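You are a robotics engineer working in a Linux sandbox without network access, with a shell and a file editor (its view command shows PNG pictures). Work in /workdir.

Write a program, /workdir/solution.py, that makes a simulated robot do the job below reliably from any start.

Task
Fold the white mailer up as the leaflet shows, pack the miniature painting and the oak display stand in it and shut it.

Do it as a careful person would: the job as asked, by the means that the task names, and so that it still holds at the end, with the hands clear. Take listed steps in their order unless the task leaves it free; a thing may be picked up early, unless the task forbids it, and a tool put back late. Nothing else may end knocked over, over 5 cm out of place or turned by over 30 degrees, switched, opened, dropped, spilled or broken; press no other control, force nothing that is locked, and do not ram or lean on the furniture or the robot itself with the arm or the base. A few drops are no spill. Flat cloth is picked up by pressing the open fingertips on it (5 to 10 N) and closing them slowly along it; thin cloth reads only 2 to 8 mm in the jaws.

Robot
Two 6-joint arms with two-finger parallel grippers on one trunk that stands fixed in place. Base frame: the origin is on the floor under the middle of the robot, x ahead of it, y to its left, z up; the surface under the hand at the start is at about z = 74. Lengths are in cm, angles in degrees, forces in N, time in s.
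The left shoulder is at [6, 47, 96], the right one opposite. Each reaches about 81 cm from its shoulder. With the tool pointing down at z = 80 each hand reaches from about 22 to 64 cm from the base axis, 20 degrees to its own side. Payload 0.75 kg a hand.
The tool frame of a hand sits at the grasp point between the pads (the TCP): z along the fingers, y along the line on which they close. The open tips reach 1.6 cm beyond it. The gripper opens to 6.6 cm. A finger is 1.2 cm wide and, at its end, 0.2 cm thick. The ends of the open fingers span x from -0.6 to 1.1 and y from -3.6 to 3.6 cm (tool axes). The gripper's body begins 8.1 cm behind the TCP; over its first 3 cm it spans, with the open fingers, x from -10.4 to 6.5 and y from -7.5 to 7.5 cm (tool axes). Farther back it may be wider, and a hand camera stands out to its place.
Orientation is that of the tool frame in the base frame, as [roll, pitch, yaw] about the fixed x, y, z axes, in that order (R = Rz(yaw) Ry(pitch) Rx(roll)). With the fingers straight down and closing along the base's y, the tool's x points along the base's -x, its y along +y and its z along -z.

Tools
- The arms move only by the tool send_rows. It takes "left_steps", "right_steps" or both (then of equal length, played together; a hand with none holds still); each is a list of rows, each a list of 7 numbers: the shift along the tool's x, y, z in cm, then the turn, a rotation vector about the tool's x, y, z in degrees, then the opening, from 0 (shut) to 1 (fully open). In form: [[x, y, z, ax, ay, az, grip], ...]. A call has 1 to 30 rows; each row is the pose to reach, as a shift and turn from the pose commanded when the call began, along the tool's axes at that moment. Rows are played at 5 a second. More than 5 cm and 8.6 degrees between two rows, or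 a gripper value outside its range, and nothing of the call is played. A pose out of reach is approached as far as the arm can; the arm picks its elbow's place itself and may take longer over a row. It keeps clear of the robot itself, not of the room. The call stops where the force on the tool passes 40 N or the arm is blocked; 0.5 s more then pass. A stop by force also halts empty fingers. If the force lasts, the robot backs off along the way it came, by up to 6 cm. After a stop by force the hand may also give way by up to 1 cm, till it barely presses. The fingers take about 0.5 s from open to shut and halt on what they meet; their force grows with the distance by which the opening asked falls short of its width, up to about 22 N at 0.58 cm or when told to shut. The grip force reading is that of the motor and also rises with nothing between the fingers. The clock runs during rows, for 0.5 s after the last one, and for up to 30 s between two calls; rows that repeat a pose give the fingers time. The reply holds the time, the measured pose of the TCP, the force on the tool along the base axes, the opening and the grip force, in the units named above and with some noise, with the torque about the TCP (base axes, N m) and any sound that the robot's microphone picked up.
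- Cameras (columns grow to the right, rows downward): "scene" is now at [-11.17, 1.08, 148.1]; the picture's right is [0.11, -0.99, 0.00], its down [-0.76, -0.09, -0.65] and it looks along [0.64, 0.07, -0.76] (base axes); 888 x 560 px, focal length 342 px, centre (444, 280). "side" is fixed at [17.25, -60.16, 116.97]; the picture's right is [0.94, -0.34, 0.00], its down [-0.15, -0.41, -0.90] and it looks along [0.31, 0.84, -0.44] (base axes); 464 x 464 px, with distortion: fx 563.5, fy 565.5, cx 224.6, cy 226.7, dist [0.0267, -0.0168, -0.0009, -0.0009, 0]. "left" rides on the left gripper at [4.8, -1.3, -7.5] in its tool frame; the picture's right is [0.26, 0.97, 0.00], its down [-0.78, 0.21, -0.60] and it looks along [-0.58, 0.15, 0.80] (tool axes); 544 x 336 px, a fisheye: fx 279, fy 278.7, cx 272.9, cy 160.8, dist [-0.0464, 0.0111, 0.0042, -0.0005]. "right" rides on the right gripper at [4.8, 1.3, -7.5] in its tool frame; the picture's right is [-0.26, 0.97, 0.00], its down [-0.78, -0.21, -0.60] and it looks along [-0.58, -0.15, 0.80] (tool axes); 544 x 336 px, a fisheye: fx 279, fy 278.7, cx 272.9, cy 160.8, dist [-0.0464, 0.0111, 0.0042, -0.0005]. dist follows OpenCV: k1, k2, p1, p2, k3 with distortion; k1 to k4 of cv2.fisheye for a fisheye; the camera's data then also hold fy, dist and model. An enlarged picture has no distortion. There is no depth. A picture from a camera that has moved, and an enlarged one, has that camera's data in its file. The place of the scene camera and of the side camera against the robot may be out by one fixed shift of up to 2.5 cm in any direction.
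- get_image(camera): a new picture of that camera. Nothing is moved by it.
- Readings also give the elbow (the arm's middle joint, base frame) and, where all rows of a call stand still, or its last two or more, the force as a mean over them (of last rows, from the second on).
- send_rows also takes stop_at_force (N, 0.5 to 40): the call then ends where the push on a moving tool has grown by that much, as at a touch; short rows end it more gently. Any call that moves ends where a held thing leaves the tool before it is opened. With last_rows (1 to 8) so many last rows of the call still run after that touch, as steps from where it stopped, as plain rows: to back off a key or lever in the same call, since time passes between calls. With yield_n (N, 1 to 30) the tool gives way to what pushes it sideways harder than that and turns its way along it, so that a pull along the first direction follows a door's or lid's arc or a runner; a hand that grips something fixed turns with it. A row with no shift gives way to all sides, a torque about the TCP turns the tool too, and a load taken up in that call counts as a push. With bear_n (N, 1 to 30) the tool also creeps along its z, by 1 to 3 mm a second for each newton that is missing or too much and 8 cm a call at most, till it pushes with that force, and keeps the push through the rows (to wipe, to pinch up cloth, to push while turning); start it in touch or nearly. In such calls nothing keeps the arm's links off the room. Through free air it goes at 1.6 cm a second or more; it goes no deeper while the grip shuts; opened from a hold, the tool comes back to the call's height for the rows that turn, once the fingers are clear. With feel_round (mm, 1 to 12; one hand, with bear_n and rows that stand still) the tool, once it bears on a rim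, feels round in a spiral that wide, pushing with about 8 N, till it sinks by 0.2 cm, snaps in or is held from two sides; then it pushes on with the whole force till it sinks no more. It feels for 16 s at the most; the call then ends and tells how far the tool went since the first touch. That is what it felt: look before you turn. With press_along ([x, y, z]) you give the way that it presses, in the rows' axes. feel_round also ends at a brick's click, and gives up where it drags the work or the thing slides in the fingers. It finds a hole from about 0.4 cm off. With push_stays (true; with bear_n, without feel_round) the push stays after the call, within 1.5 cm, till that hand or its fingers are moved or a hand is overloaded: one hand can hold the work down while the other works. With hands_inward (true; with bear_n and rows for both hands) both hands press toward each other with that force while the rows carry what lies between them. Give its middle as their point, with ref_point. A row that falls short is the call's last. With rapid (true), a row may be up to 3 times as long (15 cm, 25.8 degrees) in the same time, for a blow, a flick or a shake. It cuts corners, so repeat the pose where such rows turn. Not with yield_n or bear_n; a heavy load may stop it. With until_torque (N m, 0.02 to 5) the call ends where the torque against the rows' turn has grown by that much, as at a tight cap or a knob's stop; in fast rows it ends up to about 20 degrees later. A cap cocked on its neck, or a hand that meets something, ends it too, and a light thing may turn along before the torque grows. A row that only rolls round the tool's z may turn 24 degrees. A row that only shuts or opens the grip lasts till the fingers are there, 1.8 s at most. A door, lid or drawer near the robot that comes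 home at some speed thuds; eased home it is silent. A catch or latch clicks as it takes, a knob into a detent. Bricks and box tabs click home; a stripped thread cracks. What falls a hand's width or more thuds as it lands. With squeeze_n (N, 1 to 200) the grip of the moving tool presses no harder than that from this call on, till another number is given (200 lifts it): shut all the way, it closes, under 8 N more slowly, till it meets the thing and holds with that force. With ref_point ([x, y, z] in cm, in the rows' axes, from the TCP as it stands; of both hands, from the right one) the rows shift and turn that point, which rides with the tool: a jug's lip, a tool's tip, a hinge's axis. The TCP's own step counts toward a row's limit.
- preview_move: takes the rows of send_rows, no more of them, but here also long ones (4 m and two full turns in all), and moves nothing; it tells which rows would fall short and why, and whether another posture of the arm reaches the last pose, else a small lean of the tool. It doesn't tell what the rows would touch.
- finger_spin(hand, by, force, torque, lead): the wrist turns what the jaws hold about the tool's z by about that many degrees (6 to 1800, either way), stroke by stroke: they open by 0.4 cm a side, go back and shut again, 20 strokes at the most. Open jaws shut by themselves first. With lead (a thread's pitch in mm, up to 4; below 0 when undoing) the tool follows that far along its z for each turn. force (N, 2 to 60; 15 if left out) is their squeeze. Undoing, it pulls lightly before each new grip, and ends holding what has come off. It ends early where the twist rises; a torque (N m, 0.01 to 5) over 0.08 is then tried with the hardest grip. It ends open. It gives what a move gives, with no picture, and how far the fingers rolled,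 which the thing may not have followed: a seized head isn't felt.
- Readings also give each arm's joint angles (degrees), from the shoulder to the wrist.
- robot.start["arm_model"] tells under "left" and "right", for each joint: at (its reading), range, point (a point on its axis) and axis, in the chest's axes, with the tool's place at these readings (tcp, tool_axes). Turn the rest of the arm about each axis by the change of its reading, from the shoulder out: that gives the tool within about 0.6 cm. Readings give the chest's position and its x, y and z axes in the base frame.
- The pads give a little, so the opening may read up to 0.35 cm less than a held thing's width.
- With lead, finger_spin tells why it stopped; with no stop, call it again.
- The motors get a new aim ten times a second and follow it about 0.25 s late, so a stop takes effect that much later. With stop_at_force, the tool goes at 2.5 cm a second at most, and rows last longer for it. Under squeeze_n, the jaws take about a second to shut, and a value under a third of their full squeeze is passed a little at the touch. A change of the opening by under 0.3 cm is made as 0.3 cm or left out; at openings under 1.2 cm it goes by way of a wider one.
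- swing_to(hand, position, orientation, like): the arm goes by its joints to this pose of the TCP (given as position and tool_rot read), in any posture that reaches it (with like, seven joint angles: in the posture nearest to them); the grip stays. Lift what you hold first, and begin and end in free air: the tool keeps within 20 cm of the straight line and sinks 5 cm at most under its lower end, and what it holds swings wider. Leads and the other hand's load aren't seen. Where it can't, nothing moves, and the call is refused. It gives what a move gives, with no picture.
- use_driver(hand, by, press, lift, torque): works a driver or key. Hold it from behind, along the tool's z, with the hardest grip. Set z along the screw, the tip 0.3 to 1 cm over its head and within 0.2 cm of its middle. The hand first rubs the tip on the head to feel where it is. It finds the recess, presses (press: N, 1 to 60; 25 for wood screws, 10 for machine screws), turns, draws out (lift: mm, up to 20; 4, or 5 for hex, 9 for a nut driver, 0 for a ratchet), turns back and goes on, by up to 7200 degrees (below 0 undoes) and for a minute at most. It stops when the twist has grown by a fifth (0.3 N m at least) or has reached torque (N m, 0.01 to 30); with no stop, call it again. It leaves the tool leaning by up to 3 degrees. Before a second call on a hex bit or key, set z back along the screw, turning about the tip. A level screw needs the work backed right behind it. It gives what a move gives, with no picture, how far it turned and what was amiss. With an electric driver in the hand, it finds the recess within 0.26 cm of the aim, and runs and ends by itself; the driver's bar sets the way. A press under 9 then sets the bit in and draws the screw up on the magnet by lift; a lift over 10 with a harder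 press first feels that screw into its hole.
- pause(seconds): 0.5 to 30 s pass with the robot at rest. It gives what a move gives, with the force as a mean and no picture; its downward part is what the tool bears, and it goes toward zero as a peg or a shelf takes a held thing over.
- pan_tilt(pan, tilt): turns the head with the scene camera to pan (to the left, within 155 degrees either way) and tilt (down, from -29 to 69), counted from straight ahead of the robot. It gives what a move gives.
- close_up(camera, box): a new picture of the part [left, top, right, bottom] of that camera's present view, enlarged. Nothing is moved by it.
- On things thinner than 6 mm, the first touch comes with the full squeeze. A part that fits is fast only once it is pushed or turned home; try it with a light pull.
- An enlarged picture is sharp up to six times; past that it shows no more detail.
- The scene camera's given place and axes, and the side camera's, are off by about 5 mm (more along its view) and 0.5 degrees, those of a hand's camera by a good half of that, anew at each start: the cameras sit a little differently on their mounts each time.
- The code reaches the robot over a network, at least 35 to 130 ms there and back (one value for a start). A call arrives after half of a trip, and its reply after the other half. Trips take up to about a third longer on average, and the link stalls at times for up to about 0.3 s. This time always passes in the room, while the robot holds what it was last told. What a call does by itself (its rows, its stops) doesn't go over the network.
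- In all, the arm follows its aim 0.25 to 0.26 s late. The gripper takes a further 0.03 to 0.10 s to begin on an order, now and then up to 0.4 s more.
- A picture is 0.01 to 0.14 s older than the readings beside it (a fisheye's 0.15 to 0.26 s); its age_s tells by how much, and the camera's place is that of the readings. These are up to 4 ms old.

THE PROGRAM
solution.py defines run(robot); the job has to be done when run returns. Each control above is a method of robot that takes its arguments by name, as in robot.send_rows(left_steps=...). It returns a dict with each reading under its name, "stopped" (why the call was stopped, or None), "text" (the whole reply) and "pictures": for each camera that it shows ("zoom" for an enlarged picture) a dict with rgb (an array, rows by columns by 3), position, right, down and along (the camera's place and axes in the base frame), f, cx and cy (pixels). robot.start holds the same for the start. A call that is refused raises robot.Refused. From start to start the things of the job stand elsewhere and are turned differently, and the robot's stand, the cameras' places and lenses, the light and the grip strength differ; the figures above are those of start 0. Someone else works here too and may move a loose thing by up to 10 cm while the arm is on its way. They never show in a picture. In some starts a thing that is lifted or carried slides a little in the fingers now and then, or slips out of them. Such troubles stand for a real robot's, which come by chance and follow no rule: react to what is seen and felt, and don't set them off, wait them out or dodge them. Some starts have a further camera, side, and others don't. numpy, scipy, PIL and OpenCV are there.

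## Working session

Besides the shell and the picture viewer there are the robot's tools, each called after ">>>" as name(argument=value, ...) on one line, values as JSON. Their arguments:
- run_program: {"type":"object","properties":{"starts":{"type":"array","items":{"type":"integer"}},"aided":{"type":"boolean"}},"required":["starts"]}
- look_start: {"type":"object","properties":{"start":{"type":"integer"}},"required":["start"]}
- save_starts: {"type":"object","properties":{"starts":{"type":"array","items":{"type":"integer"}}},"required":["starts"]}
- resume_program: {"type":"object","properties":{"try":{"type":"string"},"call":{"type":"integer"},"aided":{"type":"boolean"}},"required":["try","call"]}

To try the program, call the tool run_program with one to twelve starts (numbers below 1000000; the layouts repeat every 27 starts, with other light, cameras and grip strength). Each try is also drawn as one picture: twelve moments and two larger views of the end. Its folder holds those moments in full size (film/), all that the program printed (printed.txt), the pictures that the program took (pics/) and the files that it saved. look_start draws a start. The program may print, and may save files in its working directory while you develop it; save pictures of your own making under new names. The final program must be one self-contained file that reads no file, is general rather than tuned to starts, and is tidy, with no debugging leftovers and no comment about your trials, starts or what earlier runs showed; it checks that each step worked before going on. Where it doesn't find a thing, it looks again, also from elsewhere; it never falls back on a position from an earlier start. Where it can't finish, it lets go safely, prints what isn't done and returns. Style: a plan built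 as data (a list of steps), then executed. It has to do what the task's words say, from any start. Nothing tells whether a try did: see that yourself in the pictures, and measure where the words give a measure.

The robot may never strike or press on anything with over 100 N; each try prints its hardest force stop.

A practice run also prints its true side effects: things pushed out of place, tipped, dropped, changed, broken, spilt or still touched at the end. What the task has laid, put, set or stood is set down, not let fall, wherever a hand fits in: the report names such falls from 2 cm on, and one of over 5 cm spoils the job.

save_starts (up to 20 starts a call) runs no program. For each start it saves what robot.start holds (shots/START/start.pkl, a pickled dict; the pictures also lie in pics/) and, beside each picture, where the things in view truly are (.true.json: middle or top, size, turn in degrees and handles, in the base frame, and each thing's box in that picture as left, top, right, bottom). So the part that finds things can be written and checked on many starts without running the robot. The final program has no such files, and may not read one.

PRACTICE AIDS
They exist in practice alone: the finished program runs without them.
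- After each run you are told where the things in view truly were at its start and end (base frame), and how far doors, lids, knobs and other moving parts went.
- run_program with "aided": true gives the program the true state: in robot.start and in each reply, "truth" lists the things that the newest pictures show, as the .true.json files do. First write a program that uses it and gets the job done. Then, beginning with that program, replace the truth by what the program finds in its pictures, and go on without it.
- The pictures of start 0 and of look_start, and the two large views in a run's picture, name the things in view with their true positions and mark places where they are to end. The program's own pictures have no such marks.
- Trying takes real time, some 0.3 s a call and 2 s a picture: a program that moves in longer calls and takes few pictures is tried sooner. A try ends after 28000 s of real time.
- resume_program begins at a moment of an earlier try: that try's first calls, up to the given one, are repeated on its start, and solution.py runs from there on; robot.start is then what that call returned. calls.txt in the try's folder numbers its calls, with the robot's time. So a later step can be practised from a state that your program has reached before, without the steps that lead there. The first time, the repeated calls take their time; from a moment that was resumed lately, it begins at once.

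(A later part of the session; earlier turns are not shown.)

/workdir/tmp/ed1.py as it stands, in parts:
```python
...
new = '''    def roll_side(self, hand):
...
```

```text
truly, parts that move: white mailer right wall top turns from 90 (shut) to 0 (open) degrees: 0 at the start, -0.2 to 98 on the way, 80.6 at the end; white mailer right outer wall turns from 90 (shut) to 0 (open) degrees: -0 at the start, -0.1 to 90.4 on the way, 89.6 at the end; white mailer right inner wall turns from 90 (shut) to 0 (open) degrees: 0 at the start, 0 to 107.8 on the way, 98.6 at the end; white mailer left inner wall turns from 90 (shut) to 0 (open) degrees: 0 at the start, 0 to 109.9 on the way, 99.5 at the end; white mailer right back ear turns from 90 (shut) to 0 (open) degrees: 0 at the start, -1.2 to 137.9 on the way, 89.5 at the end; white mailer left wall top turns from 90 (shut) to 0 (open) degrees: 0 at the start, -0.1 to 97.7 on the way, 79.7 at the end; white mailer right front ear turns from 90 (shut) to 0 (open) degrees: -0 at the start, -6.7 to 151 on the way, 89.5 at the end; white mailer left outer wall turns from 90 (shut) to 0 (open) degrees: -0 at the start, -0.1 to 90.4 on the way, 89.6 at the end
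The mailer is folded, packed and shut.

start 3321: the program ran to its end; ended at 1348 s after 688 calls; force stops 0; side effects: none; picture: runs/082_start3321/film.png
truly, at the start (base frame, cm): white mailer middle [28.0, 10.6, 74.1], turned -113.0 degrees; miniature painting middle [29.4, 47.2, 74.9], turned 117.0 degrees; white mailer inside top [28.4, 10.4, 74.3], turned -113.0 degrees; oak display stand middle [42.0, -13.7, 74.8], turned 179.0 degrees; white mailer right back ear middle [31.4, -3.3, 74.1], turned to 0.0 degrees (shut 90.0, open 0.0); white mailer right outer wall middle [23.3, -0.7, 74.1], turned to -0.0 degrees (shut 90.0, open 0.0); white mailer right wall top middle [22.0, -3.8, 74.1], turned to 0.0 degrees (shut 90.0, open 0.0); white mailer back wall middle [36.0, 7.3, 74.1], turned to -0.0 degrees (shut 90.0, open 0.0); white mailer right inner wall middle [20.7, -6.7, 74.1], turned to 0.0 degrees (shut 90.0, open 0.0); white mailer right lid wing middle [39.8, -5.6, 74.1], turned to 0.0 degrees (shut 90.0, open 0.0); white mailer right front ear middle [15.8, 3.3, 74.1], turned to -0.0 degrees (shut 90.0, open 0.0); white mailer lid middle [43.8, 4.0, 74.1], turned to -0.0 degrees (shut 90.0, open 0.0); white mailer front wall middle [20.1, 13.9, 74.1], turned to 0.0 degrees (shut 90.0, open 0.0); white mailer left back ear middle [40.3, 17.9, 74.1], turned to 0.0 degrees (shut 90.0, open 0.0); white mailer left outer wall middle [32.8, 21.9, 74.1], turned to -0.0 degrees (shut 90.0, open 0.0); white mailer tuck flap middle [51.2, 0.9, 74.1], turned to -0.0 degrees (shut 90.0, open 0.0)
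truly, at the end (base frame, cm): white mailer middle [37.9, 4.6, 74.1], turned -88.0 degrees; miniature painting middle [38.1, 7.6, 75.2], turned 2.0 degrees; white mailer inside top [38.3, 4.7, 74.3], turned -88.0 degrees; oak display stand middle [38.8, 1.4, 75.1], turned -179.0 degrees; white mailer left wall top middle [37.6, 13.7, 80.1], turned to 79.1 degrees (shut 90.0, open 0.0); white mailer left outer wall middle [37.6, 14.0, 77.1], turned to 89.6 degrees (shut 90.0, open 0.0); white mailer left inner wall middle [37.6, 13.3, 77.3], turned to 100.1 degrees (shut 90.0, open 0.0); white mailer left front ear middle [34.4, 13.6, 77.0], turned to 89.5 degrees (shut 90.0, open 0.0); white mailer left lid wing middle [37.7, 12.6, 77.7], turned to 96.1 degrees (shut 90.0, open 0.0); white mailer left back ear middle [40.7, 13.7, 76.9], turned to 89.5 degrees (shut 90.0, open 0.0); white mailer right wall top middle [38.1, -4.4, 80.1], turned to 81.4 degrees (shut 90.0, open 0.0); white mailer right outer wall middle [38.1, -4.7, 77.1], turned to 89.6 degrees (shut 90.0, open 0.0); white mailer right front ear middle [34.9, -4.5, 77.0], turned to 89.5 degrees (shut 90.0, open 0.0); white mailer right inner wall middle [38.1, -4.0, 77.3], turned to 97.9 degrees (shut 90.0, open 0.0); white mailer right lid wing middle [38.1, -3.4, 77.7], turned to 95.0 degrees (shut 90.0, open 0.0); white mailer right back ear middle [41.2, -4.3, 76.9], turned to 89.5 degrees (shut 90.0, open 0.0)
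truly, parts that move: white mailer right back ear turns from 90 (shut) to 0 (open) degrees: 0 at the start, -1.2 to 139.9 on the way, 89.5 at the end; white mailer right outer wall turns from 90 (shut) to 0 (open) degrees: -0 at the start, -0 to 90.4 on the way, 89.6 at the end; white mailer right wall top turns from 90 (shut) to 0 (open) degrees: 0 at the start, -0.1 to 97.9 on the way, 81.4 at the end; white mailer back wall turns from 90 (shut) to 0 (open) degrees: -0 at the start, -0 to 138.2 on the way, 91.2 at the end; white mailer right inner wall turns from 90 (shut) to 0 (open) degrees: 0 at the start, 0 to 108.4 on the way, 97.9 at the end; white mailer right lid wing turns from 90 (shut) to 0 (open) degrees: 0 at the start, -3.2 to 158.8 on the way, 95 at the end; white mailer right front ear turns from 90 (shut) to 0 (open) degrees: -0 at the start, -6.7 to 141.6 on the way, 89.5 at the end; white mailer lid turns from 90 (shut) to 0 (open) degrees: -0 at the start, -2.2 to 91.2 on the way, 91.1 at the end
Try 1 to pack the stand: the oak display stand is not where it was
The mailer is folded, packed and shut.
```

```bash
cd /workdir && cmp solution.py runs/082_start3321/solution.py && echo same; for d in runs/080_* runs/082_*; do echo "$d: $(grep -c '^Try' $d/printed.txt) $(tail -1 $d/printed.txt)"; done; python3 - <<'P'
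from PIL import Image, ImageDraw
import glob
W=Image.new('RGB',(4*400,3*300))
for i,d in enumerate(sorted(glob.glob('/workdir/runs/082_*'))):
    im=Image.open(sorted(glob.glob(d+'/film/*.png'))[-1]).convert('RGB'); w,h=im.size
    c=im.crop((int(w*.51)-100,int(h*.54)-75,int(w*.51)+100,int(h*.54)+75)).resize((400,300),Image.LANCZOS); ImageDraw.Draw(c).text((5,5),d[-4:],fill='red'); W.paste(c,(i%4*400,i//4*300))
W.save('/workdir/tmp/ends082.png')
P
```

```text
same
runs/080_start2001: 1 The mailer is folded, packed and shut.
runs/080_start2029: 1 The mailer is folded, packed and shut.
runs/080_start2057: 0 The mailer is folded, packed and shut.
runs/080_start2085: 0 The mailer is folded, packed and shut.
runs/080_start2113: 0 The mailer is folded, packed and shut.
runs/080_start2141: 2 The mailer is folded, packed and shut.
runs/080_start2169: 1 The mailer is folded, packed and shut.
runs/080_start2197: 0 The mailer is folded, packed and shut.
runs/080_start2225: 0 The mailer is folded, packed and shut.
runs/080_start2253: 0 The mailer is folded, packed and shut.
runs/080_start2281: 3 The mailer is folded, packed and shut.
runs/080_start2310: 2 The mailer is folded, packed and shut.
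runs/082_start3013: 0 The mailer is folded, packed and shut.
runs/082_start3041: 0 The mailer is folded, packed and shut.
runs/082_start3069: 0 The mailer is folded, packed and shut.
runs/082_start3097: 0 The mailer is folded, packed and shut.
runs/082_start3125: 1 The mailer is folded, packed and shut.
runs/082_start3153: 0 The mailer is folded, packed and shut.
runs/082_start3181: 0 The mailer is folded, packed and shut.
runs/082_start3209: 0 The mailer is folded, packed and shut.
runs/082_start3237: 0 The mailer is folded, packed and shut.
runs/082_start3265: 1 The mailer is folded, packed and shut.
runs/082_start3293: 0 The mailer is folded, packed and shut.
runs/082_start3321: 1 The mailer is folded, packed and shut.
```

View /workdir/tmp/ends082.png

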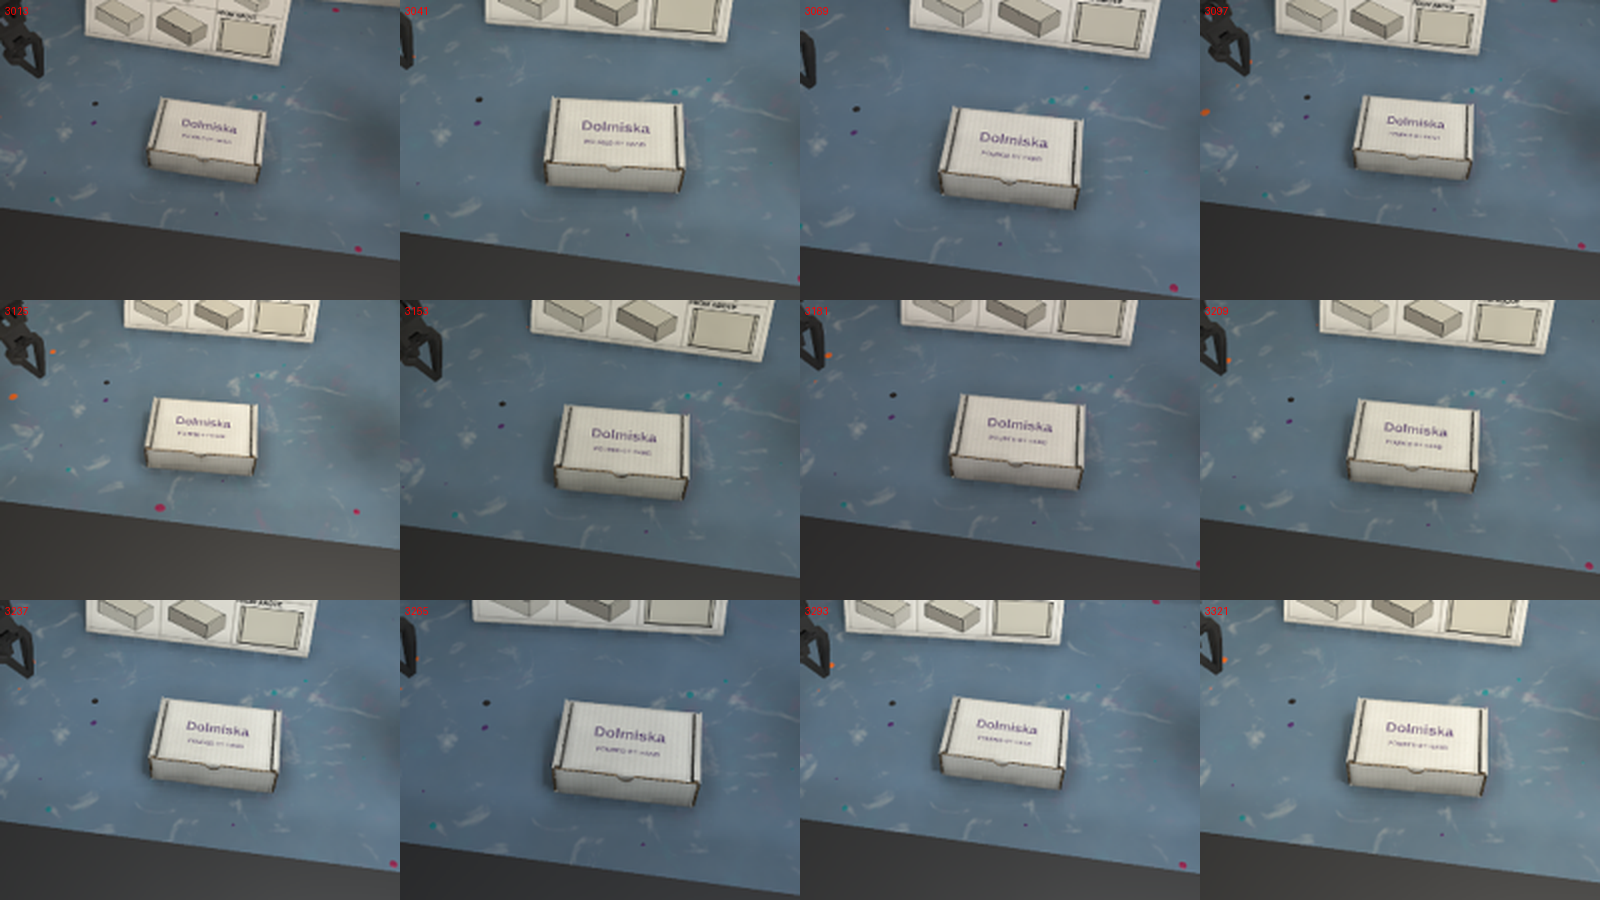

